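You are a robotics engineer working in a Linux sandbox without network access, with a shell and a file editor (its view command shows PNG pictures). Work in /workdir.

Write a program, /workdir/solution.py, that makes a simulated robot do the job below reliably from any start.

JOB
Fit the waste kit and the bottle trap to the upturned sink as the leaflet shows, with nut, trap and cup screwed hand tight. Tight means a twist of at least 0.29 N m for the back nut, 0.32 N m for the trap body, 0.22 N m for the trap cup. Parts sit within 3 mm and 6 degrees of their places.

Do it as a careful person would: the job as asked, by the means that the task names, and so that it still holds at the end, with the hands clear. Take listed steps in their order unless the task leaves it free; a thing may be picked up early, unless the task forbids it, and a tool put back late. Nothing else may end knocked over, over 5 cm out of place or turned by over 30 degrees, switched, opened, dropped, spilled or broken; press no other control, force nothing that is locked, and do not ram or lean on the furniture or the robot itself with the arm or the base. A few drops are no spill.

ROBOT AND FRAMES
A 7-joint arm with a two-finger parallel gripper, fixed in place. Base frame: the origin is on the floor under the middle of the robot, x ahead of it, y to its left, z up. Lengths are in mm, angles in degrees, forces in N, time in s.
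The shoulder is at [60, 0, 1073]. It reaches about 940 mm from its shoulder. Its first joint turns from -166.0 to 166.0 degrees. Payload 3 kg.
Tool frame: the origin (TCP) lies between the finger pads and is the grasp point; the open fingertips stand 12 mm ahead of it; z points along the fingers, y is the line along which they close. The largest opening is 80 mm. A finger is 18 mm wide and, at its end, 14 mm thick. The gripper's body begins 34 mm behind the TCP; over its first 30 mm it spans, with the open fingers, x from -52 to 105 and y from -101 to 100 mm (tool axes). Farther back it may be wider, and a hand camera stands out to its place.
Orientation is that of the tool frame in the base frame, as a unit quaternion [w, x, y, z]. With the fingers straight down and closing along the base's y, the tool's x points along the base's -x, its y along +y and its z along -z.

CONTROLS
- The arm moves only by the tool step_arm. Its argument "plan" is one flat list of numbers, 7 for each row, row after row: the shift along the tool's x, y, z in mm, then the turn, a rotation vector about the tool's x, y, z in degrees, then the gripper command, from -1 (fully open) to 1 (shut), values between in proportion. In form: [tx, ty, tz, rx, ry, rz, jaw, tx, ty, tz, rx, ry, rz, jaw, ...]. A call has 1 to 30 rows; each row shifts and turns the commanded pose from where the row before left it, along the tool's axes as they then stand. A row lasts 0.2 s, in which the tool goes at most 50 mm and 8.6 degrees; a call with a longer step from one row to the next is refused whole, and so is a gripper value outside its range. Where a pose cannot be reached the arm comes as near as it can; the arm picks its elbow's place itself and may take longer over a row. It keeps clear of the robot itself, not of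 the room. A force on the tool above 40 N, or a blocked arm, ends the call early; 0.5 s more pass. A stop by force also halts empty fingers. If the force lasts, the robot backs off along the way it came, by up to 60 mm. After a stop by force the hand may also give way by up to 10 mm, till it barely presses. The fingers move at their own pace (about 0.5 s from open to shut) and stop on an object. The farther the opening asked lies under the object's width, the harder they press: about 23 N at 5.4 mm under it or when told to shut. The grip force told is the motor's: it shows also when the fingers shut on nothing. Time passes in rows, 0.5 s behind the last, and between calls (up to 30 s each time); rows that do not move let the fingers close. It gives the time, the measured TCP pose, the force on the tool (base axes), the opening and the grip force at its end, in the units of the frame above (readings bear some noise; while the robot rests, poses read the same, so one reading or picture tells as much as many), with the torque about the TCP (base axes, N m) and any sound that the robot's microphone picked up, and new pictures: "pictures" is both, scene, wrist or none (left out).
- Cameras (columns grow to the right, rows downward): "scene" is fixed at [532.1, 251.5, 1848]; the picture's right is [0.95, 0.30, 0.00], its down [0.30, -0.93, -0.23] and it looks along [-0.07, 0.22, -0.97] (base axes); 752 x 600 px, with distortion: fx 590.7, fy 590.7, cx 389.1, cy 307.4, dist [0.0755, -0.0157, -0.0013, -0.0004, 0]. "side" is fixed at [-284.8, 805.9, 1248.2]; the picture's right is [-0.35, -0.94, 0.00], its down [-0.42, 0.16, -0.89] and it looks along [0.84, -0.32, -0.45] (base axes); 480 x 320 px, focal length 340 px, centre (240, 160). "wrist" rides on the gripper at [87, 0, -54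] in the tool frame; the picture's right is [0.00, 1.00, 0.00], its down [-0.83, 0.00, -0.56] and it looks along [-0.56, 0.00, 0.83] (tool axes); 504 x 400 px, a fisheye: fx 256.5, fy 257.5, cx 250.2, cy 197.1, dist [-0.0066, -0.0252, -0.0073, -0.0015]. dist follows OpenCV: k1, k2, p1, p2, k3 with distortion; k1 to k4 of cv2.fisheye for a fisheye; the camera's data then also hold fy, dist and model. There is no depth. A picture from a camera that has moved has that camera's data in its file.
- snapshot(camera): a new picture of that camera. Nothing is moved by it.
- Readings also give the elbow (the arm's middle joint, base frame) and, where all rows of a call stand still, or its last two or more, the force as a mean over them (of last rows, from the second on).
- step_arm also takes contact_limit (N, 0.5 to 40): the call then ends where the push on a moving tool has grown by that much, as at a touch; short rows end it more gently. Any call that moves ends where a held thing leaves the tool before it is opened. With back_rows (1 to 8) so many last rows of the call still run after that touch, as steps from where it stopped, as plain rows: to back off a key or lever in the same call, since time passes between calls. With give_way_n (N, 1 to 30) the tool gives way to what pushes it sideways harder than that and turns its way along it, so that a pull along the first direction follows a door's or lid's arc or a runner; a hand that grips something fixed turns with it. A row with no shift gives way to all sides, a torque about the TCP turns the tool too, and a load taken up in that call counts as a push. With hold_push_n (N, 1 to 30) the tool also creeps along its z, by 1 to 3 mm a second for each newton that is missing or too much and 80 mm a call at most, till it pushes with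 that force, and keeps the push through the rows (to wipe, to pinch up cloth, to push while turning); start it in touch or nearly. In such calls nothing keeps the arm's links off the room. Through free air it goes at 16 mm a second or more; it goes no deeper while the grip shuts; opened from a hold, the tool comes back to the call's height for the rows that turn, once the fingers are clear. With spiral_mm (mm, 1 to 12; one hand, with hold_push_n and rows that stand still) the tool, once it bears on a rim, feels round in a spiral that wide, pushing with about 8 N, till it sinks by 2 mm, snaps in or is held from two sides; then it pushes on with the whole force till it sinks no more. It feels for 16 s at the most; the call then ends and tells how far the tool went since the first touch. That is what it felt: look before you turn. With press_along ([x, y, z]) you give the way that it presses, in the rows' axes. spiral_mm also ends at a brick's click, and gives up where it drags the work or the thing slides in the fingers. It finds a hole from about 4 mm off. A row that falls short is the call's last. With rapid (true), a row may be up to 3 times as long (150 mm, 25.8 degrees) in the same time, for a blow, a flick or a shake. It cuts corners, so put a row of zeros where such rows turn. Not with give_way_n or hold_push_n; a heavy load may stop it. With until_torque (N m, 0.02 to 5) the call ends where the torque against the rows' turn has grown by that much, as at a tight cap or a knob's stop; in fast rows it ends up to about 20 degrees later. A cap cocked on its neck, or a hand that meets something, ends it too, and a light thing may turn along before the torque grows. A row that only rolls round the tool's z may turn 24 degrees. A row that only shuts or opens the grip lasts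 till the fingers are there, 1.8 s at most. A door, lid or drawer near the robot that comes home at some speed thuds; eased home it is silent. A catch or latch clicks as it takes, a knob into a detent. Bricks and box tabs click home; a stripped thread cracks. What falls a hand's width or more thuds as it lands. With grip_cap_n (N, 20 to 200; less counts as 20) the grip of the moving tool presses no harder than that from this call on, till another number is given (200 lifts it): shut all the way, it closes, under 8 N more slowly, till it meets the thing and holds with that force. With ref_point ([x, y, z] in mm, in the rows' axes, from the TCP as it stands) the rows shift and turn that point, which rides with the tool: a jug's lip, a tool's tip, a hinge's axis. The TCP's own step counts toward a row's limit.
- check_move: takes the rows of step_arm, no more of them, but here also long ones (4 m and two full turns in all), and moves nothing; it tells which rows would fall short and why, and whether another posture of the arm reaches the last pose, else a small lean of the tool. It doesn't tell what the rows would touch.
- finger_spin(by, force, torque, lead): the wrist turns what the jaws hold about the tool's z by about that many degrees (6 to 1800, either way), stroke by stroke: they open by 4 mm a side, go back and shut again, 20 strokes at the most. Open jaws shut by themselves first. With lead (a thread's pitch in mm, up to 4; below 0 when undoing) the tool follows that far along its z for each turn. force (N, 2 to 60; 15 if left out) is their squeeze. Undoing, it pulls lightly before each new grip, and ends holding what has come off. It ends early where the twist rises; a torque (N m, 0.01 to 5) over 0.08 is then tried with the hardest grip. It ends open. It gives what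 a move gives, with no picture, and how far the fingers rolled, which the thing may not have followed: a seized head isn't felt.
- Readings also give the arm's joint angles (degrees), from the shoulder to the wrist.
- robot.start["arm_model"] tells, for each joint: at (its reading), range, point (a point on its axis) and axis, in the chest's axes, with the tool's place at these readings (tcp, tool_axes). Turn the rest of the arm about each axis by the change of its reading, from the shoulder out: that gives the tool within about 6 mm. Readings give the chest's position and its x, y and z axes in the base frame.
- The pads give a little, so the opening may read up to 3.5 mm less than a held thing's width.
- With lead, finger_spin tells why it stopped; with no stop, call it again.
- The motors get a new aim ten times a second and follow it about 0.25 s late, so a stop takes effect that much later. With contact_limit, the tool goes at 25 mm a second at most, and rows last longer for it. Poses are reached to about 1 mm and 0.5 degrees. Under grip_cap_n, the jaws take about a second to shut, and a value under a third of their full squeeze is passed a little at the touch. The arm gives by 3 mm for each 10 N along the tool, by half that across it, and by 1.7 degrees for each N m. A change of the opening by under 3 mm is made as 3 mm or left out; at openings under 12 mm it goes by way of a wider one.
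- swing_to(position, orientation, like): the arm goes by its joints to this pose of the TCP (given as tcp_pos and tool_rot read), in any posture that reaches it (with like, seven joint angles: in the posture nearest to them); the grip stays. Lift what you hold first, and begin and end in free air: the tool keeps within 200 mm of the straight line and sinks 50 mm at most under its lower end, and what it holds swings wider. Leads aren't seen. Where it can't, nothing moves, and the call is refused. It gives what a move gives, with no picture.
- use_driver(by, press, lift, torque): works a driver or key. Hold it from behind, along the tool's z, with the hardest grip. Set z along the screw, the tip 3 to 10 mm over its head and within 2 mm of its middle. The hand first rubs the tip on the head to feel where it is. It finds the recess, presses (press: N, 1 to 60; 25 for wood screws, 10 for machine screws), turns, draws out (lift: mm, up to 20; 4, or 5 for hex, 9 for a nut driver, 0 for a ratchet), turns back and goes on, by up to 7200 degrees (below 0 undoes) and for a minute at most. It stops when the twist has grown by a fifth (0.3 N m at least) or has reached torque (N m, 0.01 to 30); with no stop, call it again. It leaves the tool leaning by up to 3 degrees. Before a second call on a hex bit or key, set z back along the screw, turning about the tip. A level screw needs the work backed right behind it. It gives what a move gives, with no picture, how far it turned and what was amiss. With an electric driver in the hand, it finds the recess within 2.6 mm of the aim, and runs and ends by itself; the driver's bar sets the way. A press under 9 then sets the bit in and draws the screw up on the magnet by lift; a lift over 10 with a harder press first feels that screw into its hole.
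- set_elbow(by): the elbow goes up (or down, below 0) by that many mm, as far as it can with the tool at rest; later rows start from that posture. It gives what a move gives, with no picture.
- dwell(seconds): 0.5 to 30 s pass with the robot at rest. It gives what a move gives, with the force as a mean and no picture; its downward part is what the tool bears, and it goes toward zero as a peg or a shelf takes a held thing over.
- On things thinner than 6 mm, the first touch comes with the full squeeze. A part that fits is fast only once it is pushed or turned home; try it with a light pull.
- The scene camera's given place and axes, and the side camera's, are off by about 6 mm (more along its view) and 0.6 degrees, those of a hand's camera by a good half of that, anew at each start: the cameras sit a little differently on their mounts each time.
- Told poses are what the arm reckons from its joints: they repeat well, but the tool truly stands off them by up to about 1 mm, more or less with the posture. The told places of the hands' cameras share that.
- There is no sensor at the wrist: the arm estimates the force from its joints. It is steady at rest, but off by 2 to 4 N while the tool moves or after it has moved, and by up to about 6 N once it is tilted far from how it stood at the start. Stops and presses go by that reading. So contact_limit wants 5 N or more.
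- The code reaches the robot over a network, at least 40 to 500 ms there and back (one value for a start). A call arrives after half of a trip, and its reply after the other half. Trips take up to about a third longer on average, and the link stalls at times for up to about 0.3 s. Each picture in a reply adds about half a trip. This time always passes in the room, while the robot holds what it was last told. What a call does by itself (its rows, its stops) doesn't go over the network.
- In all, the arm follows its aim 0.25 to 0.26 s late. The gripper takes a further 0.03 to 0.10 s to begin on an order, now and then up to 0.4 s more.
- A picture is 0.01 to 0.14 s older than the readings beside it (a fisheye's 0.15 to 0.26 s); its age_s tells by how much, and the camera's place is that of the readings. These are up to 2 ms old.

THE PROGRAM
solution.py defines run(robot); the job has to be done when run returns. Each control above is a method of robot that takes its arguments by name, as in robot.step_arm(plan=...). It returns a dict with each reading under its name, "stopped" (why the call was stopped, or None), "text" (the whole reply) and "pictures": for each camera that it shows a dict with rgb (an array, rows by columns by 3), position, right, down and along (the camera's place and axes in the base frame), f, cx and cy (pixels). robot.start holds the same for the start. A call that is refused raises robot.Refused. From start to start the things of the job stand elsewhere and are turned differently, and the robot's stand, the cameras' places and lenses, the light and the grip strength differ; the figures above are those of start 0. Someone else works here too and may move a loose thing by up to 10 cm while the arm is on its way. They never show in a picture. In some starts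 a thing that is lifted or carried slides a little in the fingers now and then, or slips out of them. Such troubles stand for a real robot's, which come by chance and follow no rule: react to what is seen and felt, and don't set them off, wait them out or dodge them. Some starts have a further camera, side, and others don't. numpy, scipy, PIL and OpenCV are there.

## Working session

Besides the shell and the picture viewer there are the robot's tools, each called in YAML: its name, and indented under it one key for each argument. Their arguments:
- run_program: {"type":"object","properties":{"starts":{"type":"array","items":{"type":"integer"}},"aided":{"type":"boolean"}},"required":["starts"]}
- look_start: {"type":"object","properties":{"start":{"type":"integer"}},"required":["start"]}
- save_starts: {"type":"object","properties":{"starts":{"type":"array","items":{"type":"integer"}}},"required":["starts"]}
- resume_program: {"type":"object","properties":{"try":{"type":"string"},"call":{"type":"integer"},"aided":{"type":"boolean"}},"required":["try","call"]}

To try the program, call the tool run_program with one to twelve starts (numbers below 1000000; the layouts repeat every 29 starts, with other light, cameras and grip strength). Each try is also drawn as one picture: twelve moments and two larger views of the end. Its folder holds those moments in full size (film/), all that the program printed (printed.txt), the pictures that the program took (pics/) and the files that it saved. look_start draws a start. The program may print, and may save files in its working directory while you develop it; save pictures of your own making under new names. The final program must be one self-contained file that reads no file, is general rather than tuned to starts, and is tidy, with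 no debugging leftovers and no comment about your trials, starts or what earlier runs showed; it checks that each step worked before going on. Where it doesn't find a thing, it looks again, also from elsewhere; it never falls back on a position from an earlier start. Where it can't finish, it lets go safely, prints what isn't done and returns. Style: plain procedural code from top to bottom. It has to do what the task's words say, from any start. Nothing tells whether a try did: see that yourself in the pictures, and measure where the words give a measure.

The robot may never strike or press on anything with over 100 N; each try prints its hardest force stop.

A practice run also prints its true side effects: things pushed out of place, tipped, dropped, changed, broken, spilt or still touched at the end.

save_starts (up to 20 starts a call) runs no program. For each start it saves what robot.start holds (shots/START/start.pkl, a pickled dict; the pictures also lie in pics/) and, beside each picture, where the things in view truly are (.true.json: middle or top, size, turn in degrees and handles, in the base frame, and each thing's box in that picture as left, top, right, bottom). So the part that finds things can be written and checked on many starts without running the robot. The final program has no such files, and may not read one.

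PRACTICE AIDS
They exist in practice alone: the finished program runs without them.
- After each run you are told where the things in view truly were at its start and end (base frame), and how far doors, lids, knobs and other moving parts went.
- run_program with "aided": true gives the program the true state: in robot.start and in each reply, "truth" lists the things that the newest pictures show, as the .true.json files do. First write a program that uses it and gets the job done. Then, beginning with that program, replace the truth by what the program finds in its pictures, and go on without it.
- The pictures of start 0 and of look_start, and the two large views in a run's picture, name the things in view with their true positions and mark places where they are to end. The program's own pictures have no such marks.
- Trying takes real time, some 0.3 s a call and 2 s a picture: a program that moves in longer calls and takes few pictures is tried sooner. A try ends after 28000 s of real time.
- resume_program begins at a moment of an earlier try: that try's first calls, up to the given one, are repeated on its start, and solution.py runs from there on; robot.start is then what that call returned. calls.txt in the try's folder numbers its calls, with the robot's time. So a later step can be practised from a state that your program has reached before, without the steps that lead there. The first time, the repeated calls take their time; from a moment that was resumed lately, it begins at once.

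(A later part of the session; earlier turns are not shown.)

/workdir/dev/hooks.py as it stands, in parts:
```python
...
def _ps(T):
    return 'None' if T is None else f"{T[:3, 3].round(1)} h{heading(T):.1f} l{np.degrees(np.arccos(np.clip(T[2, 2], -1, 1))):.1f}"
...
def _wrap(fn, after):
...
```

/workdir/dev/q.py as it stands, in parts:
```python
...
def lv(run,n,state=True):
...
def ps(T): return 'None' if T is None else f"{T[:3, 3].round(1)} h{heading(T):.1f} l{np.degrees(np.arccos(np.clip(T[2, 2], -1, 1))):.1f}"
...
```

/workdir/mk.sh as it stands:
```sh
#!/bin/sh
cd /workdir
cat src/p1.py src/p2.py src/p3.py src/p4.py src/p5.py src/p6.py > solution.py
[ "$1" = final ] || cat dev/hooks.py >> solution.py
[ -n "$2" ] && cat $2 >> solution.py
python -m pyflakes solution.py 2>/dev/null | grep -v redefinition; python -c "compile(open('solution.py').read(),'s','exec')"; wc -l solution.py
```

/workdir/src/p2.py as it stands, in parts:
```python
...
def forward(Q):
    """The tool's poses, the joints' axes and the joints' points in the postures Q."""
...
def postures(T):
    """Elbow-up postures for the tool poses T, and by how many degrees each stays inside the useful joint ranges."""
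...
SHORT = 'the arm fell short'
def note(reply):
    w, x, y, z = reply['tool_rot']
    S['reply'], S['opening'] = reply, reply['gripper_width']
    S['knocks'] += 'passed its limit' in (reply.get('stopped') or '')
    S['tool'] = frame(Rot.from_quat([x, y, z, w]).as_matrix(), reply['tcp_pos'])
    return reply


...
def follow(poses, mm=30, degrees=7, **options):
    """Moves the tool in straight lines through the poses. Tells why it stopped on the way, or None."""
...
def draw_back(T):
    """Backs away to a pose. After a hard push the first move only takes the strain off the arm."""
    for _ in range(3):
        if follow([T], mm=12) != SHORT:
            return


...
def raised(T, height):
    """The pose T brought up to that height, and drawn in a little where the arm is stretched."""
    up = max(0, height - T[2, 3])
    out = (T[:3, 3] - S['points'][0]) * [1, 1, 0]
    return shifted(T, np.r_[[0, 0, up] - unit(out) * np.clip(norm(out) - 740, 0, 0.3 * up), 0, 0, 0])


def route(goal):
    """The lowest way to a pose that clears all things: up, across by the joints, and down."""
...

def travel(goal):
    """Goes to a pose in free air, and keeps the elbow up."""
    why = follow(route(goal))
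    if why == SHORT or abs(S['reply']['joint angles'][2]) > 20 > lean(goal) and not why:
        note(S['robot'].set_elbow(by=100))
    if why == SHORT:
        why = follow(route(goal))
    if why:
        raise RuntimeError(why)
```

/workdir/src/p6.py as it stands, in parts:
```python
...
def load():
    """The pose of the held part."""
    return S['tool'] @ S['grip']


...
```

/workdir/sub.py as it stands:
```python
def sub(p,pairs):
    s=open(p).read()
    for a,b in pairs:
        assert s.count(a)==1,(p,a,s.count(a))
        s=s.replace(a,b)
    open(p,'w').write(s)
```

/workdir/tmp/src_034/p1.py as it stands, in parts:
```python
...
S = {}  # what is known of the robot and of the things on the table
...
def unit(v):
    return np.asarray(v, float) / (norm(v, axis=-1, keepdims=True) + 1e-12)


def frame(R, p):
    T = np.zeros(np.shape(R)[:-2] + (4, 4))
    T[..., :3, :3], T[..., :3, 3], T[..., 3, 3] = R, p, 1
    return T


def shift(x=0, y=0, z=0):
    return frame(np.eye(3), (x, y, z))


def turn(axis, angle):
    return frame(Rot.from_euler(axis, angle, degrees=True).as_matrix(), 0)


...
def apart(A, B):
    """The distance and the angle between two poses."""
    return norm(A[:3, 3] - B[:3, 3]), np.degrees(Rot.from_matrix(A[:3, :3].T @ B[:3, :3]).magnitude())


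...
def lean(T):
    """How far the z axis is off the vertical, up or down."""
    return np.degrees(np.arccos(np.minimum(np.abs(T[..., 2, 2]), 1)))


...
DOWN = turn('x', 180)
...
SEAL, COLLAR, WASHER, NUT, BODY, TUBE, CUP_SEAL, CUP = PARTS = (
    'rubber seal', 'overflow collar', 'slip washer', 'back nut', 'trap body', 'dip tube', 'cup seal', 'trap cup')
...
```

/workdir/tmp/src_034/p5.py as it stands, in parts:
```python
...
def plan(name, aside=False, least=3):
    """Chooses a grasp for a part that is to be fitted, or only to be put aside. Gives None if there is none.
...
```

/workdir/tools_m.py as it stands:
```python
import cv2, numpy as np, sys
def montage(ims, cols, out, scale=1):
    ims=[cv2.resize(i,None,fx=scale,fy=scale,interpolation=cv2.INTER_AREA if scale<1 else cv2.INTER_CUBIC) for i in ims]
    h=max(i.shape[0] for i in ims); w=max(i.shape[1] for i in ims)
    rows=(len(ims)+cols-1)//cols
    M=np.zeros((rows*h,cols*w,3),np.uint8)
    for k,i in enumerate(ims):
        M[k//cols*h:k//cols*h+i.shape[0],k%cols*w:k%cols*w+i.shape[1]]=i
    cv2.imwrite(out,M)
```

View /workdir/tmp/a.png

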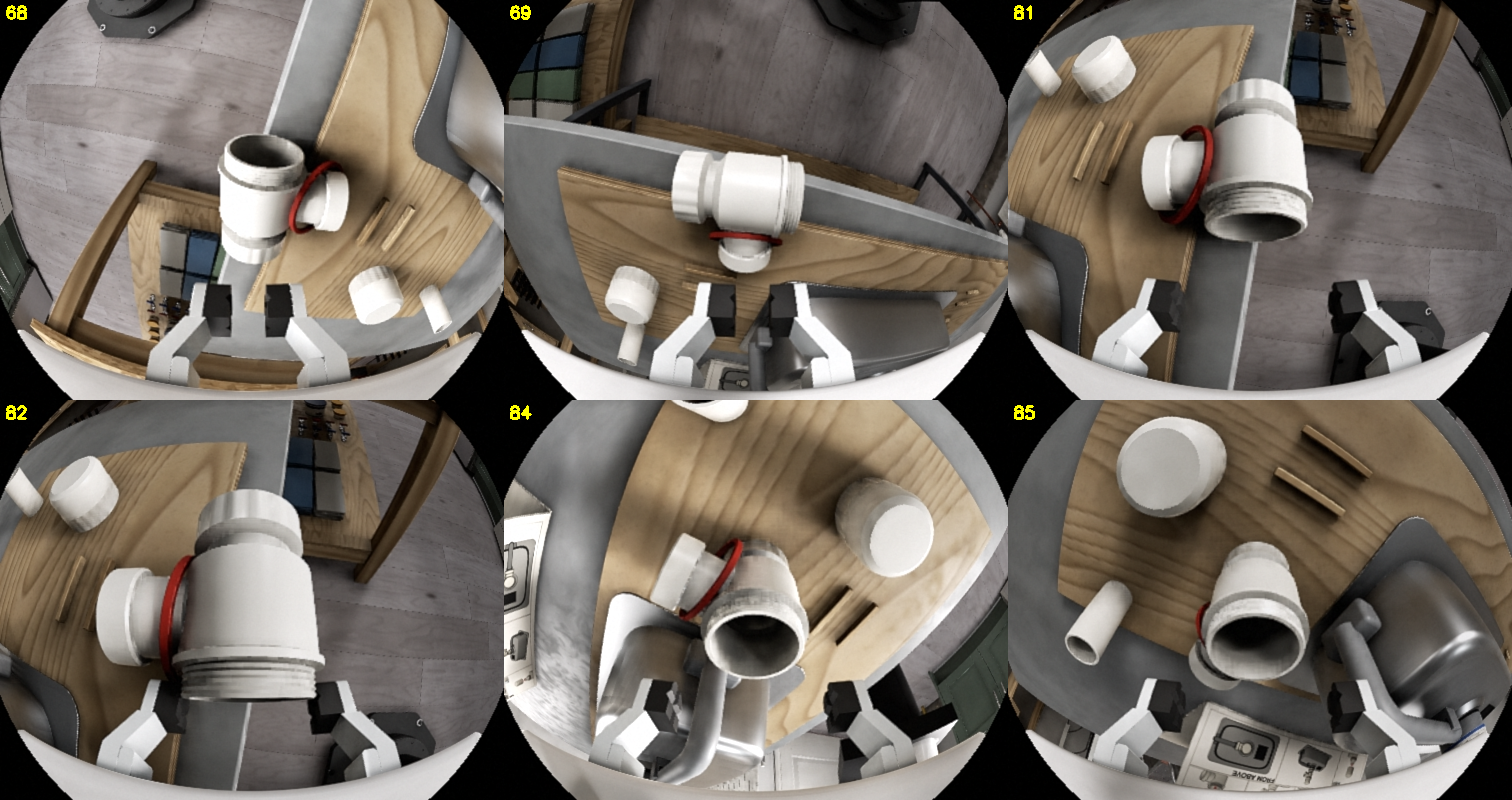

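```bash
cd /workdir && grep -n -B4 -A3 "fell short" runs/041_start224/log.txt | cut -c1-220 | head -70; echo; grep -n -B5 -A14 "no room" runs/041_start206/log.txt | cut -c1-260 | head -50
```

```text
69-   736 c232   locate trap cup q0.71 [464.7  89.8 777. ] h-45.1 l0.0 err [-0.3 -0.2 -0. ] y35.0 t0 v70
70-   736 c232   plan trap body tilt38 lean39 m36 room12.4 z48 -> [300. 120.] up lean38 v70
71-   762 c238    creep left 0.0  v71
72-   766 c241    check_grip s0.66 w52.6 [27.4  0.2 40.5] h76.7 l142.7 err [-0.9  1.3 -0.7] y-69.0 t72 v72
73:   776 c244   !! travel : RuntimeError the arm fell short q 0.68 w 52.6 v72
74-   792 c252     creep left 6.8 part [346.5 138.8 -73.6] h-24.5 l72.0 v72
75-   794 c254     let_go [330.2  96.3 -55.4] F[1.4, 1.7, 0.0] v72
76-   795 c255    put_down [606.1 293.6 839.4] h1.4 l140.7 v72
--
83-   873 c284   locate trap cup q0.61 [464.5  89.7 777.6] h-45.1 l0.0 err [-0.5 -0.3  0.6] y35.0 t0 v83
84-   873 c284   plan trap body tilt38 lean39 m32 room11.8 z48 -> [300. 120.] up lean38 v83
85-   904 c291    creep left 0.0  v84
86-   908 c294    check_grip s0.65 w52.8 [28.6  0.1 40.3] h75.5 l141.7 err [-0.8  1.2 -0.6] y-70.0 t73 v85
87:   917 c297   !! travel : RuntimeError the arm fell short q 0.67 w 52.8 v85
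88-   932 c305     creep left 5.0 part [348.2 139.3 -74. ] h-23.8 l73.8 v85
89-   934 c307     let_go [331.3  95.8 -56.2] F[0.3, 1.3, 0.6] v85
90-   936 c308    put_down [606.6 292.4 838.7] h0.7 l140.4 v85
--
97-  1013 c337   locate trap cup q0.61 [464.5  89.8 777.2] h-45.1 l0.0 err [-0.5 -0.2  0.2] y35.0 t0 v96
98-  1013 c337   plan trap body tilt38 lean39 m37 room11.6 z48 -> [300. 120.] up lean38 v96
99-  1043 c344    creep left 0.0  v97
100-  1047 c347    check_grip s0.66 w52.6 [27.2  0.3 40. ] h77.0 l142.6 err [-0.6  1.2 -0.5] y-68.0 t72 v98
101:  1055 c350   !! travel : RuntimeError the arm fell short q 0.68 w 52.6 v98
102-  1071 c358     creep left 5.1 part [351.  138.5 -74.9] h-23.3 l72.0 v98
103-  1073 c360     let_go [335.5  96.5 -56.7] F[-2.0, 1.3, 0.7] v98
104-  1074 c361    put_down [610.9 290.2 838.7] h2.4 l140.7 v98
--
111-  1153 c390   locate trap cup q0.6 [464.7  89.5 777.5] h-45.1 l0.0 err [-0.3 -0.5  0.5] y35.0 t0 v109
112-  1153 c390   plan trap body tilt38 lean39 m33 room12.3 z48 -> [380. 100.] up lean38 v109
113-  1183 c397    creep left 0.0  v110
114-  1188 c400    check_grip s0.62 w52.8 [27.8  1.1 40.3] h78.2 l142.4 err [-1.1  0.4 -0.1] y-71.0 t72 v111
115:  1196 c403   !! travel : RuntimeError the arm fell short q 0.66 w 52.6 v111
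116-  1212 c411     creep left 0.0 part [355.1 140.  -77.5] h-26.2 l72.4 v111
117-  1214 c413     let_go [337.   98.3 -60.4] F[-0.3, 1.0, 2.2] v111
118-  1215 c414    put_down [612.5 289.6 834.7] h0.5 l140.3 v111

59-   390 c160   check_grip s0.64 w61.2 [0.  0.2 7.7] h-45.1 l179.6 err [ 0.3  0.7 -0.4] y-2.0 t0 v50
60-   390 c160   find_stack s0.7 [530.5 333.5 851.9] h-45.1 l0.0 TRUE [533.0, 330.0, 835.0] y-45.0 t0 v50
61-   393 c162   check_grip s0.66 w61.2 [ 0.3 -0.   7.8] h-45.1 l179.4 err [ 0.   0.7 -0.5] y-2.0 t0 v51
62-   402 c168   creep left 6.2 part [-0.1 -0.2 51.2] h0.1 l0.1 v51
63-   408 c169   spin ('back nut', 60, 0.35) False ['fingers rolled: 60.0'] [ 1.5  0.3 58.3] w77.4 j[ 32.  17.   4. 121.  -1.  41.   6.] v51
64:   461 c172      STOP the arm has no room for the strokes [529.1 333.6 907.5] F [0.2, -1.0, -1.1]
65:   461 c172   !! spin back nut: RuntimeError the arm has no room for the strokes q 0.68 w 60.6 v51
66-   466 c175   recover  v51
67-   485 c183    find_stack s0.77 [529.1 334.3 851.9] h-45.1 l0.0 TRUE [531.0, 331.0, 835.0] y-45.0 t0 v54
68-   485 c183   inspect back nut q0.74 [ 0.2  0.  47.8] h-0.0 l0.7 TRUE [529.0, 334.0, 900.0] y-140.0 t0 v54
69-   495 c189     creep left 0.0  v54
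70-   495 c189    come_down ('back nut', np.float64(54.79821206521649), np.float64(-45.11256643998301), 80) left 0.0 [ 0.8  0.6 55.8] h0.0 l179.8 v54
71-   501 c190    spin ('back nut', 60, 0.35) False ['fingers rolled: 60.0'] [ 0.2 -0.1 55.4] w77.1 j[ 52.  18. -17. 122.   8.  41. -45.] v54
72-   558 c193    spin ('back nut', 800, 0.35) False ['fingers rolled: 800.0'] [ 1.2  0.1 49.5] w76.5 j[ 49.  19. -14. 121.   7.  41. -39.] v54
73-   578 c196    spin ('back nut', 800, 0.35) True ['fingers rolled: 87.0'] [ 1.3 -0.6 48.2] w77.7 j[ 36.  18.  -1. 122.   1.  40. -78.] v54
74-   589 c197    spin ('back nut', 35, 0.45) True ['fingers rolled: 1.0'] [ 1.  -0.9 48. ] w76.5 j[ 36.  18.  -0. 122.   1.  40. -76.] v54
75-   591 c198    rise [ 1.6 -0.9 97.1] v54
76-   591 c198   mend back nut v54
77-   607 c205    find_stack s0.77 [529.4 333.7 852. ] h-45.4 l0.0 TRUE [532.0, 331.0, 835.0] y-45.0 t0 v57
78-   607 c205   inspect back nut q0.65 [ 0.1  0.1 41.7] h-0.0 l0.5 TRUE [529.0, 333.0, 894.0] y-13.0 t0 v57
79-   607 c205  install === back nut DONE cpu 60 v57
```

```bash
cd /workdir && ls runs/041_start224 | grep -v pkl; grep -n "short" runs/041_start224/calls.txt | head; sed -n 205,225p runs/041_start224/calls.txt | cut -c1-260
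```

```text
calls.txt
film
film.png
log.txt
pics
printed.txt
solution.py
205 669.0 s set_elbow
206 669.9 s step_arm
207 674.2 s step_arm
208 675.2 s set_elbow
209 676.1 s step_arm
210 683.0 s step_arm
211 684.1 s step_arm
212 685.1 s set_elbow
213 686.1 s step_arm
214 691.8 s step_arm
215 692.7 s step_arm
216 697.2 s step_arm
217 698.1 s step_arm
218 707.6 s step_arm
219 708.6 s set_elbow
220 709.5 s step_arm
221 714.0 s step_arm
222 714.9 s step_arm
223 718.6 s step_arm
224 719.5 s step_arm
225 724.0 s step_arm
```

```bash
cd /workdir && sed -n 58,72p runs/041_start224/log.txt | cut -c1-200; sed -n 238,256p runs/041_start224/calls.txt; cat > tmp/a2.py <<'E'
exec(open('/workdir/dev/q.py').read())
v=lv('041_start224',71)
print(S['held'], S['reply'])
S['opening']=64
way=plan(BODY)
T,g,spot=way
print(ps(T@g),ps(spot@inv(g)))
v=lv('041_start224',72)
S['tool']=v['hand'][0]; S['opening']=v['hand'][1]
print(S['reply'], S['range'])
goal=shift(z=30)@spot@inv(S['grip'])
W=np.array(route(goal))
Q,m=postures(W)
for w,q,mm in zip(W,Q,m): print(ps(w),q.round(0),round(mm))
E
OMP_NUM_THREADS=1 python tmp/a2.py
```

```text
   620 c191  install === back nut DONE cpu 93 v58
   620 c191   plan trap body tilt38 lean39 m43 room16.4 z48 -> [300. 120.] up lean38 v58
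   650 c198    creep left 0.0  v59
   653 c200      STOP stopped in row 4: the held thing left the tool; the commanded pose is  [617.9 289.8 818.2] F [0.9, 1.8, 1.1]
   653 c200   !! take trap body: RuntimeError stopped in row 4: the held thing left the tool; the commanded pose is now the measured one q 0.59 w 0.0 v59
   658 c203   recover  v59
   686 c214    find_stack s0.81 [318.  473.1 851.9] h-45.0 l0.0 TRUE [321.0, 471.0, 835.0] y-45.0 t0 v62
   686 c214   inspect trap body q0.59 None TRUE [668.0, 312.0, 777.0] y-69.0 t72 v62
   698 c218   locate trap body q0.7 [661.5 326.3 779.4] h-69.7 l72.0 err [-1.3  0.1  0. ] y-69.0 t72 v64
   715 c223   locate dip tube q0.89 [512.9 203.5 789.5] h-45.1 l0.0 err [-0.1 -0.5  0.5] y-158.0 t0 v66
   725 c227   locate cup seal q0.81 [438.  225.8 762.1] h-45.1 l0.0 err [-0.  -0.2  0.1] y-45.0 t0 v68
   736 c232   locate trap cup q0.71 [464.7  89.8 777. ] h-45.1 l0.0 err [-0.3 -0.2 -0. ] y35.0 t0 v70
   736 c232   plan trap body tilt38 lean39 m36 room12.4 z48 -> [300. 120.] up lean38 v70
   762 c238    creep left 0.0  v71
   766 c241    check_grip s0.66 w52.6 [27.4  0.2 40.5] h76.7 l142.7 err [-0.9  1.3 -0.7] y-69.0 t72 v72
238 763.8 s step_arm
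239 765.3 s step_arm
240 766.3 s step_arm
241 773.7 s step_arm
242 774.7 s set_elbow
243 775.9 s step_arm
244 778.1 s dwell
245 779.1 s step_arm
246 780.0 s step_arm
247 780.9 s step_arm
248 787.3 s step_arm
249 788.5 s step_arm
250 790.5 s step_arm
251 791.7 s step_arm
252 792.7 s step_arm
253 793.6 s step_arm
254 795.1 s step_arm
255 803.0 s step_arm
256 805.9 s step_arm
None {'joint angles': [45.7, 30.8, -14.4, 118.0, 118.7, 15.6, 92.6]}
[620.  307.6 796.3] h1.1 l140.6 [572.5 305.2 835.3] h-57.1 l142.5
{'joint angles': [44.6, 35.4, -12.5, 112.1, 116.0, 14.5, 96.3]} [[-164.  -99. -164.    6. -164.  -33. -209.]
 [ 164.   99.  164.  174.  164.  179.  119.]]
[620.2 307.7 970. ] h1.3 l140.7 [  29.   16.    5.  123.   70.    7. -222.] -23
[621.1 310.7 970. ] h8.5 l140.7 [ 29.  16.   4. 123.  69.   9. 132.] -23
[621.9 313.6 970. ] h15.9 l140.8 [ 29.  16.   4. 123.  69.  10. 125.] -16
[622.7 316.3 969.9] h23.6 l140.9 [ 29.  16.   4. 122.  68.  11. 119.] -10
[623.3 319.  969.9] h31.6 l140.9 [ 29.  16.   4. 122.  67.  13. 113.] -4
[623.8 321.5 969.9] h39.7 l141.0 [ 29.  16.   4. 121.  67.  14. 107.] 2
[624.2 324.  969.9] h47.9 l141.1 [ 29.  17.   4. 121.  66.  15. 102.] 7
[624.6 326.3 969.9] h56.3 l141.1 [ 28.  17.   3. 120.  65.  17.  96.] 13
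[624.8 328.5 969.9] h64.6 l141.2 [ 28.  17.   3. 120.  65.  18.  90.] 19
[625.  330.6 969.9] h72.8 l141.3 [ 28.  17.   3. 119.  64.  19.  84.] 25
[625.1 332.6 969.9] h81.0 l141.3 [ 28.  17.   3. 119.  63.  21.  78.] 31
[625.1 334.4 969.9] h88.9 l141.4 [ 28.  17.   3. 119.  63.  22.  72.] 37
[625.  336.1 969.9] h96.7 l141.5 [ 27.  18.   3. 118.  62.  24.  66.] 43
[624.8 337.7 969.9] h104.2 l141.6 [ 27.  18.   3. 118.  61.  25.  60.] 46
[624.6 339.2 969.9] h111.4 l141.6 [ 27.  18.   3. 117.  61.  26.  54.] 47
[624.3 340.6 969.9] h118.4 l141.7 [ 27.  18.   3. 117.  60.  28.  48.] 47
[623.9 341.8 969.9] h125.2 l141.8 [ 27.  18.   3. 116.  59.  29.  42.] 48
[623.4 342.9 969.9] h131.7 l141.8 [ 26.  19.   3. 116.  58.  30.  36.] 48
[622.9 343.8 969.9] h138.1 l141.9 [ 26.  19.   3. 116.  58.  32.  30.] 48
[622.3 344.6 969.8] h144.3 l142.0 [ 26.  19.   3. 115.  57.  33.  24.] 49
[621.7 345.3 969.8] h150.3 l142.1 [ 26.  19.   3. 115.  56.  34.  18.] 49
[621.  345.9 969.8] h156.3 l142.2 [ 25.  19.   3. 114.  56.  36.  12.] 50
[620.2 346.3 969.8] h162.1 l142.2 [ 25.  19.   3. 114.  55.  37.   6.] 50
[619.3 346.6 969.7] h167.9 l142.3 [ 25.  20.   3. 113.  54.  38.  -0.] 51
[618.4 346.7 969.7] h173.6 l142.4 [ 25.  20.   3. 113.  54.  40.  -6.] 51
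[617.5 346.7 969.7] h179.4 l142.4 [ 24.  20.   3. 113.  53.  41. -12.] 51
[616.5 346.6 969.7] h-174.9 l142.5 [ 24.  20.   3. 112.  52.  42. -18.] 52
[615.4 346.3 969.6] h-169.1 l142.6 [ 24.  20.   3. 112.  52.  44. -24.] 52
[614.3 345.9 969.6] h-163.3 l142.6 [ 24.  20.   2. 111.  51.  45. -30.] 53
[613.2 345.4 969.6] h-157.4 l142.7 [ 24.  21.   2. 111.  50.  46. -36.] 53
[612.  344.7 969.5] h-151.4 l142.8 [ 23.  21.   2. 110.  50.  48. -42.] 54
[610.7 343.9 969.5] h-145.3 l142.8 [ 23.  21.   2. 110.  49.  49. -48.] 54
[609.5 342.9 969.5] h-139.1 l142.8 [ 23.  21.   2. 110.  48.  50. -54.] 54
[608.2 341.8 969.5] h-132.7 l142.9 [ 23.  21.   2. 109.  47.  52. -60.] 55
[606.8 340.6 969.5] h-126.2 l142.9 [ 22.  21.   2. 109.  47.  53. -66.] 55
[605.4 339.2 969.5] h-119.5 l142.9 [ 22.  22.   2. 108.  46.  54. -72.] 56
[604.  337.7 969.5] h-112.6 l142.9 [ 22.  22.   2. 108.  45.  56. -78.] 56
[602.6 336.  969.5] h-105.5 l142.9 [ 22.  22.   2. 107.  45.  57. -84.] 57
[601.1 334.3 969.5] h-98.3 l142.9 [ 21.  22.   2. 107.  44.  58. -90.] 57
[599.6 332.3 969.6] h-90.8 l142.9 [ 21.  22.   2. 106.  43.  60. -96.] 58
[598.1 330.3 969.7] h-83.3 l142.8 [  21.   23.    2.  106.   43.   61. -102.] 58
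[596.5 328.1 969.8] h-75.6 l142.8 [  21.   23.    2.  106.   42.   62. -108.] 58
[594.9 325.8 969.9] h-67.9 l142.7 [  20.   23.    2.  105.   41.   64. -114.] 59
[593.3 323.3 970. ] h-60.1 l142.6 [  20.   23.    2.  105.   41.   65. -120.] 59
[593.3 323.3 956.3] h-60.1 l142.6 [  20.   24.    2.  105.   41.   64. -121.] 59
[593.3 323.3 942.5] h-60.1 l142.6 [  20.   25.    2.  105.   41.   63. -122.] 59
[593.3 323.3 928.8] h-60.1 l142.6 [  20.   27.    2.  106.   42.   62. -123.] 58
[593.3 323.3 915.1] h-60.1 l142.6 [  20.   28.    2.  106.   42.   60. -124.] 58
[593.3 323.3 901.4] h-60.1 l142.6 [  21.   29.    2.  106.   43.   59. -125.] 58
[593.3 323.3 887.6] h-60.1 l142.6 [  21.   31.    2.  106.   43.   58. -126.] 58
[593.3 323.3 873.9] h-60.1 l142.6 [  21.   32.    2.  105.   44.   57. -127.] 59
```

```bash
cd /workdir && cat > dev/state.py <<'E'
# usage: python dev/state.py RUN N > tmp/state.py ; gives an injection that restores S from that view
import sys,pickle,glob,base64,zlib
d=pickle.load(open(glob.glob(f'/workdir/runs/{sys.argv[1]}*/v{int(sys.argv[2]):03d}.pkl')[0],'rb'))
print("import base64 as _b, zlib as _z\n_ST=%r" % base64.b64encode(zlib.compress(pickle.dumps(d['S']))).decode())
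print("def restore(robot):\n    S.update(_pk.loads(_z.decompress(_b.b64decode(_ST)))); S['robot']=robot; note(robot.start)")
E
python dev/state.py 041_start224 72 > tmp/x6.py; cat >> tmp/x6.py <<'E'
def run(robot):
    restore(robot)
    goal=shift(593.3,323.3,865)@frame(np.array(GOAL),0)
    way=route(goal)
    for i,T in enumerate(way):
        if i%3 and i>2: continue
        why=follow(way[max(0,i-2) if i>2 else i:i+1])
        print(i,why,np.round(S['reply']['joint angles']),np.round(apart(S['tool'],T),1),S['reply']['elbow'])
    print(S['reply']['text'])
E
cat >> tmp/a2.py <<'E'
open('/workdir/tmp/x6.py','a').write('GOAL='+repr(goal[:3,:3].tolist())+'\n')
E
OMP_NUM_THREADS=1 python tmp/a2.py >/dev/null; ./mk.sh dev tmp/x6.py; tail -2 tmp/x6.py | cut -c1-200
```

```text
1532 solution.py
    print(S['reply']['text'])
GOAL=[[0.3967517255105739, -0.8648780573541347, -0.3075288835405889], [-0.6886131666977344, -0.501964877971778, 0.5233002655582133], [-0.6069596155881387, 0.004148155025540839, -0.7947218493630228]]
```

resume_program:
  try: "041_start224"
  call: 240
  aided: true

```text
start 224: the program ran to its end; ended at 790 s after 20 calls; force stops 0; side effects: ws trap is still touched; picture: runs/042_start224/film.png
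truly, at the start (base frame, mm): rubber seal middle [78.0, 587.0, 762.0], turned -45.0 degrees; overflow collar middle [58.0, 822.0, 762.0], turned -6.0 degrees; slip washer middle [148.0, 658.0, 762.0], turned -45.0 degrees; dip tube middle [513.0, 204.0, 789.0], turned -158.0 degrees; cup seal middle [438.0, 226.0, 762.0], turned -45.0 degrees; back nut middle [-69.0, 688.0, 759.0], turned -174.0 degrees; trap body middle [663.0, 308.0, 779.0], turned -51.0 degrees; trap cup middle [465.0, 90.0, 777.0], turned 35.0 degrees
truly, at the end (base frame, mm): rubber seal middle [319.0, 473.0, 861.0], turned -137.0 degrees; overflow collar middle [332.0, 460.0, 873.0], turned -45.0 degrees; slip washer middle [318.0, 474.0, 885.0], turned 48.0 degrees; dip tube middle [513.0, 204.0, 789.0], turned -158.0 degrees; cup seal middle [438.0, 226.0, 762.0], turned -45.0 degrees; back nut middle [318.0, 474.0, 894.0], turned -118.0 degrees; trap body middle [587.0, 373.0, 973.0], turned 79.0 degrees; trap cup middle [465.0, 90.0, 777.0], turned 35.0 degrees; upturned sink middle [321.0, 471.0, 835.0], turned -45.0 degrees; sink leaflet middle [608.0, 671.0, 873.0], turned -55.0 degrees; sink kit board middle [297.0, 453.0, 750.0], turned -45.0 degrees
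0 None [-17.  38.  60. 101. 129. -25.  57.] [1.3 0.1] [298.0, 1.0, 1297.0]
1 None [-18.  41.  63. 100. 127. -26.  51.] [0.5 0.3] [306.0, -4.2, 1288.0]
2 None [-20.  44.  66.  99. 125. -29.  45.] [0.6 0.3] [313.9, -9.8, 1278.1]
3 None [-21.  46.  68.  98. 123. -30.  38.] [0.4 0.6] [319.9, -17.8, 1270.0]
6 None [-19.  49.  67.  92. 132. -33.   7.] [0.6 0.3] [331.0, -13.1, 1255.0]
9 None [-14.  47.  58.  86. 153. -33. -30.] [0.5 0.1] [331.1, 3.1, 1255.0]
12 the arm fell short [-12.  45.  52.  84. 164. -33. -46.] [ 4.7 12.4] [329.0, 10.9, 1257.9]
15 the arm fell short [-12.  46.  53.  84. 162. -33. -48.] [ 9.2 29. ] [329.0, 10.0, 1258.0]
18 the arm fell short [-13.  46.  54.  84. 161. -33. -51.] [12.  45.7] [330.0, 6.9, 1256.0]
21 the arm fell short [-14.  47.  56.  84. 160. -33. -54.] [14.3 61.8] [330.9, 3.1, 1255.1]
24 the arm fell short [-14.  46.  54.  85. 163. -33. -60.] [15.8 77.7] [330.1, 3.0, 1257.0]
27 the arm fell short [-16.  47.  57.  85. 164. -33. -73.] [15.5 85.6] [331.9, -6.2, 1253.1]
30 the arm fell short [-17.  48.  58.  86. 162. -33. -76.] [ 15.1 101.1] [333.2, -9.0, 1251.0]
33 the arm fell short [-18.  49.  59.  86. 164. -32. -87.] [ 15.1 111.9] [334.9, -16.1, 1249.1]
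36 the arm fell short [-21.  51.  63.  87. 161. -33. -93.] [ 15.4 123.3] [337.9, -26.1, 1242.9]
39 the arm fell short [ -22.   52.   63.   87.  164.  -33. -104.] [ 16.3 134.1] [337.8, -32.1, 1240.9]
42 the arm fell short [ -24.   54.   67.   88.  161.  -33. -110.] [ 18.3 144.8] [341.1, -42.9, 1233.1]
45 the arm fell short [ -26.   55.   69.   89.  162.  -32. -120.] [ 41.7 143.1] [343.0, -53.1, 1227.9]
48 the arm fell short [ -27.   57.   70.   89.  161.  -33. -123.] [ 79.8 140. ] [344.0, -57.0, 1223.0]
51 the arm fell short [ -27.   57.   69.   89.  164.  -33. -130.] [116.9 136.2] [345.0, -57.9, 1222.1]
t: 790.2
tcp_pos: [603.6, 325.6, 981.4]
tool_rot: [0.007, 0.2, 0.885, 0.419]
wrist_force: [1.3, 1.5, 1.6]
torque: [-0.35, -0.03, 0.31]
gripper_width: 52.6
grasp_force: 33.2
joint angles: [-26.9, 56.7, 68.8, 88.6, 164.2, -32.9, -129.8]
elbow: [345.0, -57.9, 1222.1]
out of reach, approached as far as the arm can: row 1 (row 1: joint 5, 6 at its end (1 is at the shoulder); short by 3.0 mm and 4.0 degrees)
joints allow a turn about the tool's z of: [240.0, -80.0]
chest position: [0.0, 0.2, 1073.1]
chest axes: [[1.0, 0.0, 0.0], [0.0, 1.0, 0.0], [0.0, 0.0, 1.0]]
```

```bash
cd /workdir && cp -r src tmp/src_041 && python - <<'E'
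from sub import sub
sub('src/p2.py',[('''def travel(goal):
    """Goes to a pose in free air, and keeps the elbow up."""
    why = follow(route(goal))
    if why == SHORT or abs(S['reply']['joint angles'][2]) > 20 > lean(goal) and not why:
        note(S['robot'].set_elbow(by=100))
    if why == SHORT:
        why = follow(route(goal))
    if why:
        raise RuntimeError(why)
''','''def unwind(T):
    """Frees an arm that has run into its joints' ends: high up, it swings into the usual posture for the pose T."""
    draw_back(raised(S['tool'], 1150))
    T = raised(T, 1150)
    quaternion = np.roll(Rot.from_matrix(T[:3, :3]).as_quat(), 1)
    note(S['robot'].swing_to(position=T[:3, 3].tolist(), orientation=quaternion.tolist(), like=postures(T[None])[0][0].tolist()))


def travel(goal):
    """Goes to a pose in free air, and keeps the elbow up."""
    why = follow(route(goal))
    if why == SHORT:
        unwind(goal)
        why = S['reply']['stopped'] or follow(route(goal))
    if why:
        raise RuntimeError(why)
    if abs(S['reply']['joint angles'][2]) > 20 > lean(goal):
        note(S['robot'].set_elbow(by=100))
''')])
E
python dev/state.py 041_start224 72 > tmp/x6.py; cat >> tmp/x6.py <<'E'
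_wrap('unwind', lambda r,T: f"{np.round(S['reply']['joint angles'])} {S['reply']['text'][:600]}")
def run(robot):
    restore(robot)
    print(S['reply']['joint angles'])
    goal=shift(593.3,323.3,865)@frame(np.array(GOAL),0)
    travel(goal)
    print(S['reply']['text'])
    print(open('log.txt').read())
E
OMP_NUM_THREADS=1 python tmp/a2.py >/dev/null; ./mk.sh dev tmp/x6.py; grep -c set_elbow runs/041*/calls.txt
```

```text
1540 solution.py
runs/041_start202/calls.txt:78
runs/041_start203/calls.txt:16
runs/041_start204/calls.txt:24
runs/041_start205/calls.txt:54
runs/041_start206/calls.txt:14
runs/041_start207/calls.txt:13
runs/041_start208/calls.txt:33
runs/041_start209/calls.txt:22
runs/041_start210/calls.txt:20
runs/041_start211/calls.txt:14
runs/041_start212/calls.txt:22
runs/041_start224/calls.txt:64
```

resume_program:
  try: "041_start224"
  call: 240
  aided: true

```text
start 224: the program crashed; ended at 775 s after 5 calls; force stops 0; side effects: ws trap is still touched; picture: runs/043_start224/film.png
truly, at the start (base frame, mm): rubber seal middle [78.0, 587.0, 762.0], turned -45.0 degrees; overflow collar middle [58.0, 822.0, 762.0], turned -6.0 degrees; slip washer middle [148.0, 658.0, 762.0], turned -45.0 degrees; dip tube middle [513.0, 204.0, 789.0], turned -158.0 degrees; cup seal middle [438.0, 226.0, 762.0], turned -45.0 degrees; back nut middle [-69.0, 688.0, 759.0], turned -174.0 degrees; trap body middle [663.0, 308.0, 779.0], turned -51.0 degrees; trap cup middle [465.0, 90.0, 777.0], turned 35.0 degrees
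truly, at the end (base frame, mm): rubber seal middle [319.0, 473.0, 861.0], turned -137.0 degrees; overflow collar middle [332.0, 460.0, 873.0], turned -45.0 degrees; slip washer middle [318.0, 474.0, 885.0], turned 48.0 degrees; dip tube middle [513.0, 204.0, 789.0], turned -158.0 degrees; cup seal middle [438.0, 226.0, 762.0], turned -45.0 degrees; back nut middle [318.0, 474.0, 894.0], turned -118.0 degrees; trap body middle [650.0, 375.0, 970.0], turned -8.0 degrees; trap cup middle [465.0, 90.0, 777.0], turned 35.0 degrees; upturned sink middle [321.0, 471.0, 835.0], turned -45.0 degrees; sink leaflet middle [608.0, 671.0, 873.0], turned -55.0 degrees; sink kit board middle [297.0, 453.0, 750.0], turned -45.0 degrees
[44.6, 35.4, -12.5, 112.1, 116.0, 14.5, 96.3]
Traceback (most recent call last):
  File "solution.py", line 1537, in run
    travel(goal)
    ~~~~~~^^^^^^
  File "solution.py", line 1479, in w
    try: r = f(*a, **k)
             ~^^^^^^^^^
  File "solution.py", line 342, in travel
    unwind(goal)
    ~~~~~~^^^^^^
  File "solution.py", line 1479, in w
    try: r = f(*a, **k)
             ~^^^^^^^^^
  File "solution.py", line 335, in unwind
    note(S['robot'].swing_to(position=T[:3, 3].tolist(), orientation=quaternion.tolist(), like=postures(T[None])[0][0].tolist()))
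         ~~~~~~~~~~~~~~~~~~~^^^^^^^^^^^^^^^^^^^^^^^^^^^^^^^^^^^^^^^^^^^^^^^^^^^^^^^^^^^^^^^^^^^^^^^^^^^^^^^^^^^^^^^^^^^^^^^^^^^^
Refused: it found no way there; nothing moved
```

```bash
cd /workdir && cat > tmp/a3.py <<'E'
import pickle,glob,numpy as np
J=[];N=[]
for f in sorted(glob.glob('/workdir/runs/0[34][0-9]_start*/v*.pkl')):
    if f.split('/')[3][:3] not in ('035','037','038','041'): continue
    d=pickle.load(open(f,'rb')); J.append(d['joints']); N.append(f[14:])
J=np.array(J); print(len(J))
np.set_printoptions(suppress=True,linewidth=200,precision=0)
for q in (0,0.1,1,5,50,95,99,99.9,100): print(q,np.percentile(J,q,axis=0))
for j,n in zip(J,N):
    if j[5]<16 or abs(j[2])>45: print(n,j)
E
python tmp/a3.py | head -90; cat dev/t9.py
```

```text
5049
0 [ -33.  -27.  -88.   38. -158.  -30. -197.]
0.1 [ -27.  -26.  -64.   40. -125.   -1. -193.]
1 [  -9.  -24.  -34.   44.  -36.   17. -187.]
5 [   6.    0.  -22.   56.  -16.   29. -168.]
50 [ 40.  26.   4. 101.  -1.  56. -52.]
95 [ 85.  61.  26. 134.  17.  75.  75.]
99 [122.  67.  34. 150.  50.  81.  95.]
99.9 [126.  74.  43. 158. 131. 101. 103.]
100 [132.  77.  61. 159. 152. 120. 106.]
035_start168/v057.pkl [ 58.  64. -62. 106. -43. -30. -88.]
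035_start169/v088.pkl [  17.   52.  -10.   92.  -32.    0. -136.]
035_start170/v183.pkl [ 38.   9.  13. 143.  23.   8. -32.]
035_start170/v184.pkl [ 43.  13.   9. 139.  25.   7. -33.]
035_start170/v185.pkl [ 15.  38.   8. 112.  37.  14. -74.]
035_start171/v004.pkl [ 104.   -9.  -60.  133.  -10.   52. -115.]
035_start171/v005.pkl [ 115.   -6.  -69.  131.   -8.   52. -188.]
035_start174/v046.pkl [ 74.  27. -21. 132. -80.  -4. -71.]
035_start174/v047.pkl [ 75.  32. -22. 128. -79.  -6. -71.]
035_start176/v046.pkl [ 75.  10.   2. 155.  -2.  14.  34.]
035_start176/v047.pkl [ 75.  15.   2. 154.  -2.  12.  34.]
035_start177/v022.pkl [  49.   20.   14.  140.  -28.   15. -137.]
035_start177/v023.pkl [  51.   24.   11.  138.  -32.   13. -134.]
037_start179/v139.pkl [  87.    3.  -64.  135.    4.   44. -100.]
037_start179/v140.pkl [  78.    1.  -56.  137.    0.   43. -188.]
037_start184/v052.pkl [ 96.  49. -13.  94. -71.   9. -82.]
037_start185/v055.pkl [   8.   28.   16.  127.   72.    8. -157.]
037_start185/v080.pkl [ 38.  23.  -3. 138.  37.   6. -45.]
037_start185/v081.pkl [ 36.  27.  -2. 134.  37.   6. -46.]
037_start186/v062.pkl [  35.   62.   61.  101.   56.  -14. -111.]
037_start186/v079.pkl [ -6.  18.  22. 148.  22.   2. -53.]
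037_start186/v080.pkl [ -3.  23.  20. 146.  21.  -0. -51.]
038_start192/v023.pkl [  44.   25.   17.  136.  -38.   15. -129.]
038_start193/v052.pkl [  19.   41.   10.  105.    7.   15. -130.]
038_start193/v053.pkl [  20.   45.    9.  100.    8.   15. -131.]
038_start196/v068.pkl [ -30.   54.   52.  101.   75.   -1. -128.]
038_start198/v086.pkl [  23.   52.  -14.   95.  -15.   -1. -148.]
038_start200/v054.pkl [  5.  41.  24. 103. 141.  13.  44.]
038_start200/v067.pkl [  22.   13.   46.  110.  -11.   62. -153.]
041_start203/v046.pkl [ 50.  26.   4. 131. -91.   5. -82.]
041_start203/v047.pkl [ 49.  30.   4. 127. -91.   5. -82.]
041_start204/v072.pkl [   7.   36.   19.  119.    5.    3. -145.]
041_start204/v073.pkl [  10.   40.   18.  114.    7.    4. -148.]
041_start204/v079.pkl [   3.   11.   49.  116.  -10.   57. -168.]
041_start204/v080.pkl [   6.   21.   49.  106.  -18.   61. -165.]
041_start205/v033.pkl [  98.   27.  -13.  132.    2.   16. -141.]
041_start205/v044.pkl [114.  15. -68. 129.  18.  48.  65.]
041_start205/v045.pkl [118.  14. -68. 130.  17.  48.  69.]
041_start205/v046.pkl [132.  -3. -76. 126.  -4.  55. 104.]
041_start205/v056.pkl [ 76.  10.   1. 155.  -1.  14.  93.]
041_start205/v057.pkl [ 76.  14.   1. 154.  -1.  11.  93.]
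041_start206/v023.pkl [  44.   25.   17.  137.  -38.   15. -130.]
041_start206/v052.pkl [108.  56. -88. 114.  58.  76.  60.]
041_start224/v059.pkl [ 21.  29.   9. 119. 112.  12.  63.]
041_start224/v071.pkl [ 46.  31. -14. 118. 119.  16.  93.]
041_start224/v072.pkl [ 45.  35. -12. 112. 116.  14.  96.]
041_start224/v084.pkl [ 20.  32.  12. 114. 126.   5.  76.]
041_start224/v085.pkl [ 21.  36.  13. 108. 124.   3.  78.]
041_start224/v097.pkl [ 18.  32.  14. 114. 122.   5.  77.]
041_start224/v098.pkl [ 18.  37.  16. 108. 118.   3.  81.]
041_start224/v110.pkl [ 20.  32.  12. 113. 124.   4.  77.]
041_start224/v111.pkl [ 20.  37.  14. 107. 121.   3.  80.]
041_start224/v143.pkl [ 20.  18.   6. 146.  -8.  16. -12.]
041_start224/v150.pkl [ 12.  12.   0. 153.   0.  16. -48.]
exec(open('/workdir/dev/o.py').read())
S['fitted']={}
def desc(name,T,g,P):
    W=T@g; Q,m=postures(W[None])
    s=f"t{np.degrees(np.arccos(np.clip(-g[2,2],-1,1))):.0f} l{lean(W):.0f} m{m[0]:.0f} r{clearance(W[None],Q,gape(name),solids(name))[0]:.1f} z{g[2,3]:.0f}"
    if P is not None: s+=f" -> {(inv(S['board'])@P)[:2,3].round()} {'up' if P[2,2]>.9 else 'LY' if abs(P[2,2])<.9 else 'DOWN'} l{lean(P@g):.0f} |"
    return s
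for run in RUNS[int(sys.argv[1])::2]:
    tr=load_state(run); S['at']=pickle.load(open(run+'/at.pkl','rb'))
    for n in PARTS:
        t0=time.time(); out=''
        try:
            for k in range(4):
                r=plan(n)
                if r is None: out+=' RELAXED'; r=plan(n,least=-3)
                if r is None: raise RuntimeError('none')
                T,g,P=r; out+=' '+desc(n,T,g,P)
                if P is None: break
                S['at'][n]=P
        except RuntimeError as e: out+=' FAIL '+str(e)
        if k>1 or 'FAIL' in out or 'RELAX' in out or (n!=BODY and (k or lean(T@g)>14)): print(int(run[-2:])%29,f'{n:16s} {time.time()-t0:.0f}s',out)
        S['at'][n]=S['sink']@shift(z=SEAT[n])
```

```bash
cd /workdir && python dev/state.py 041_start224 72 > tmp/x6.py; cat >> tmp/x6.py <<'E'
def run(robot):
    restore(robot)
    goal=shift(593.3,323.3,865)@frame(np.array(GOAL),0)
    print(follow(route(goal)), np.round(S['reply']['joint angles']), _ps(S['tool']))
    now=np.array(S['reply']['joint angles'])
    for z in (1100,1200,1000):
      for d in (0,100):
        for h in (0,90,180,270):
            T=shift(*S['tool'][:2,3]-d*unit(S['tool'][:2,3]),z)@turn('z',h)@DOWN
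            q=np.roll(Rot.from_matrix(T[:3, :3]).as_quat(), 1)
            try:
                note(robot.swing_to(position=T[:3, 3].tolist(), orientation=q.tolist(), like=postures(T[None])[0][0].tolist()))
                print(z,d,h,S['reply']['text'],postures(T[None])); return
            except robot.Refused as e: print(z,d,h,e)
E
OMP_NUM_THREADS=1 python tmp/a2.py >/dev/null; ./mk.sh dev tmp/x6.py
```

```text
1546 solution.py
```

resume_program:
  try: "041_start224"
  call: 240
  aided: true

```text
start 224: the program ran to its end; ended at 777 s after 25 calls; force stops 0; side effects: ws trap is still touched; picture: runs/044_start224/film.png
truly, at the start (base frame, mm): rubber seal middle [78.0, 587.0, 762.0], turned -45.0 degrees; overflow collar middle [58.0, 822.0, 762.0], turned -6.0 degrees; slip washer middle [148.0, 658.0, 762.0], turned -45.0 degrees; dip tube middle [513.0, 204.0, 789.0], turned -158.0 degrees; cup seal middle [438.0, 226.0, 762.0], turned -45.0 degrees; back nut middle [-69.0, 688.0, 759.0], turned -174.0 degrees; trap body middle [663.0, 308.0, 779.0], turned -51.0 degrees; trap cup middle [465.0, 90.0, 777.0], turned 35.0 degrees
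truly, at the end (base frame, mm): rubber seal middle [319.0, 473.0, 861.0], turned -137.0 degrees; overflow collar middle [332.0, 460.0, 873.0], turned -45.0 degrees; slip washer middle [318.0, 474.0, 885.0], turned 48.0 degrees; dip tube middle [513.0, 204.0, 789.0], turned -158.0 degrees; cup seal middle [438.0, 226.0, 762.0], turned -45.0 degrees; back nut middle [318.0, 474.0, 894.0], turned -118.0 degrees; trap body middle [651.0, 375.0, 963.0], turned -8.0 degrees; trap cup middle [465.0, 90.0, 777.0], turned 35.0 degrees; upturned sink middle [321.0, 471.0, 835.0], turned -45.0 degrees; sink leaflet middle [608.0, 671.0, 873.0], turned -55.0 degrees; sink kit board middle [297.0, 453.0, 750.0], turned -45.0 degrees
the arm fell short [-12.  46.  52.  84. 163. -32. -49.] [623.5 332.6 971.6] h85.6 l140.8
1100 0 0 it found no way there; nothing moved
1100 0 90 it found no way there; nothing moved
1100 0 180 it found no way there; nothing moved
1100 0 270 it found no way there; nothing moved
1100 100 0 it found no way there; nothing moved
1100 100 90 it found no way there; nothing moved
1100 100 180 it found no way there; nothing moved
1100 100 270 it found no way there; nothing moved
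1200 0 0 it found no way there; nothing moved
1200 0 90 it found no way there; nothing moved
1200 0 180 it found no way there; nothing moved
1200 0 270 it found no way there; nothing moved
1200 100 0 it found no way there; nothing moved
1200 100 90 it found no way there; nothing moved
1200 100 180 it found no way there; nothing moved
1200 100 270 it found no way there; nothing moved
1000 0 0 it found no way there; nothing moved
1000 0 90 it found no way there; nothing moved
1000 0 180 it found no way there; nothing moved
1000 0 270 it found no way there; nothing moved
1000 100 0 it found no way there; nothing moved
1000 100 90 it found no way there; nothing moved
1000 100 180 it found no way there; nothing moved
1000 100 270 it found no way there; nothing moved
```

```bash
cd /workdir && python dev/state.py 041_start224 72 > tmp/x6.py; cat >> tmp/x6.py <<'E'
def st(*a): print(*a, np.round(S['reply']['joint angles']), _ps(S['tool']))
def sw(robot,T,like=True):
    q=np.roll(Rot.from_matrix(T[:3, :3]).as_quat(), 1)
    try:
        note(robot.swing_to(position=T[:3, 3].tolist(), orientation=q.tolist(), **(dict(like=postures(T[None])[0][0].tolist()) if like else {})))
        st('swung',like,S['reply']['stopped']); return True
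    except robot.Refused as e: print('refused',like,e)
def run(robot):
    restore(robot)
    goal=shift(593.3,323.3,865)@frame(np.array(GOAL),0)
    way=route(goal)
    st(follow(way))
    sw(robot,raised(goal,1100),False)
    # straighten the wrist by the joints
    for k in range(3):
        now=np.array(S['reply']['joint angles'])
        a=now.copy(); a[5]=40
        W=forward(np.linspace(now,a,14))[0]
        W[:,:3,3]=S['tool'][:3,3]+np.linspace(0,1,14)[:,None]*[0,0,0]
        st('j6',follow(W[1:]))
        if sw(robot,raised(goal,1100)): break
        if S['reply']['joint angles'][5]>20: break
    note(robot.set_elbow(by=100)); st('elbow')
    sw(robot,raised(goal,1100))
    st(follow(route(goal)))
E
OMP_NUM_THREADS=1 python tmp/a2.py >/dev/null; ./mk.sh dev tmp/x6.py
```

```text
1557 solution.py
```

resume_program:
  try: "041_start224"
  call: 240
  aided: true

```text
start 224: the program ran to its end; ended at 788 s after 7 calls; force stops 0; side effects: ws trap is still touched; picture: runs/045_start224/film.png
truly, at the start (base frame, mm): rubber seal middle [78.0, 587.0, 762.0], turned -45.0 degrees; overflow collar middle [58.0, 822.0, 762.0], turned -6.0 degrees; slip washer middle [148.0, 658.0, 762.0], turned -45.0 degrees; dip tube middle [513.0, 204.0, 789.0], turned -158.0 degrees; cup seal middle [438.0, 226.0, 762.0], turned -45.0 degrees; back nut middle [-69.0, 688.0, 759.0], turned -174.0 degrees; trap body middle [663.0, 308.0, 779.0], turned -51.0 degrees; trap cup middle [465.0, 90.0, 777.0], turned 35.0 degrees
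truly, at the end (base frame, mm): rubber seal middle [319.0, 473.0, 861.0], turned -137.0 degrees; overflow collar middle [332.0, 460.0, 873.0], turned -45.0 degrees; slip washer middle [318.0, 474.0, 885.0], turned 48.0 degrees; dip tube middle [513.0, 204.0, 789.0], turned -158.0 degrees; cup seal middle [438.0, 226.0, 762.0], turned -45.0 degrees; back nut middle [318.0, 474.0, 894.0], turned -118.0 degrees; trap body middle [582.0, 314.0, 816.0], turned -133.0 degrees; trap cup middle [465.0, 90.0, 777.0], turned 35.0 degrees; upturned sink middle [321.0, 471.0, 835.0], turned -45.0 degrees; sink leaflet middle [608.0, 671.0, 873.0], turned -55.0 degrees; sink kit board middle [297.0, 453.0, 750.0], turned -45.0 degrees
the arm fell short [-12.  46.  52.  84. 163. -32. -49.] [623.5 332.6 971.6] h85.6 l140.8
refused False it found no way there; nothing moved
j6 None [-30.  46.  56. 131. 157.  76. -57.] [623.3 331.6 972.2] h149.0 l73.7
swung True None [  17.   15.    5.   98.   37.   77. -110.] [ 593.1  322.8 1100.6] h-60.4 l142.4
elbow [  17.   15.    5.   98.   37.   77. -110.] [ 593.1  322.9 1100.2] h-60.4 l142.6
swung True None [  17.   15.    5.   98.   37.   77. -110.] [ 593.1  322.9 1100.2] h-60.4 l142.6
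None [  18.   33.    6.  105.   42.   56. -126.] [594.3 324.2 865.2] h-59.9 l142.6
```

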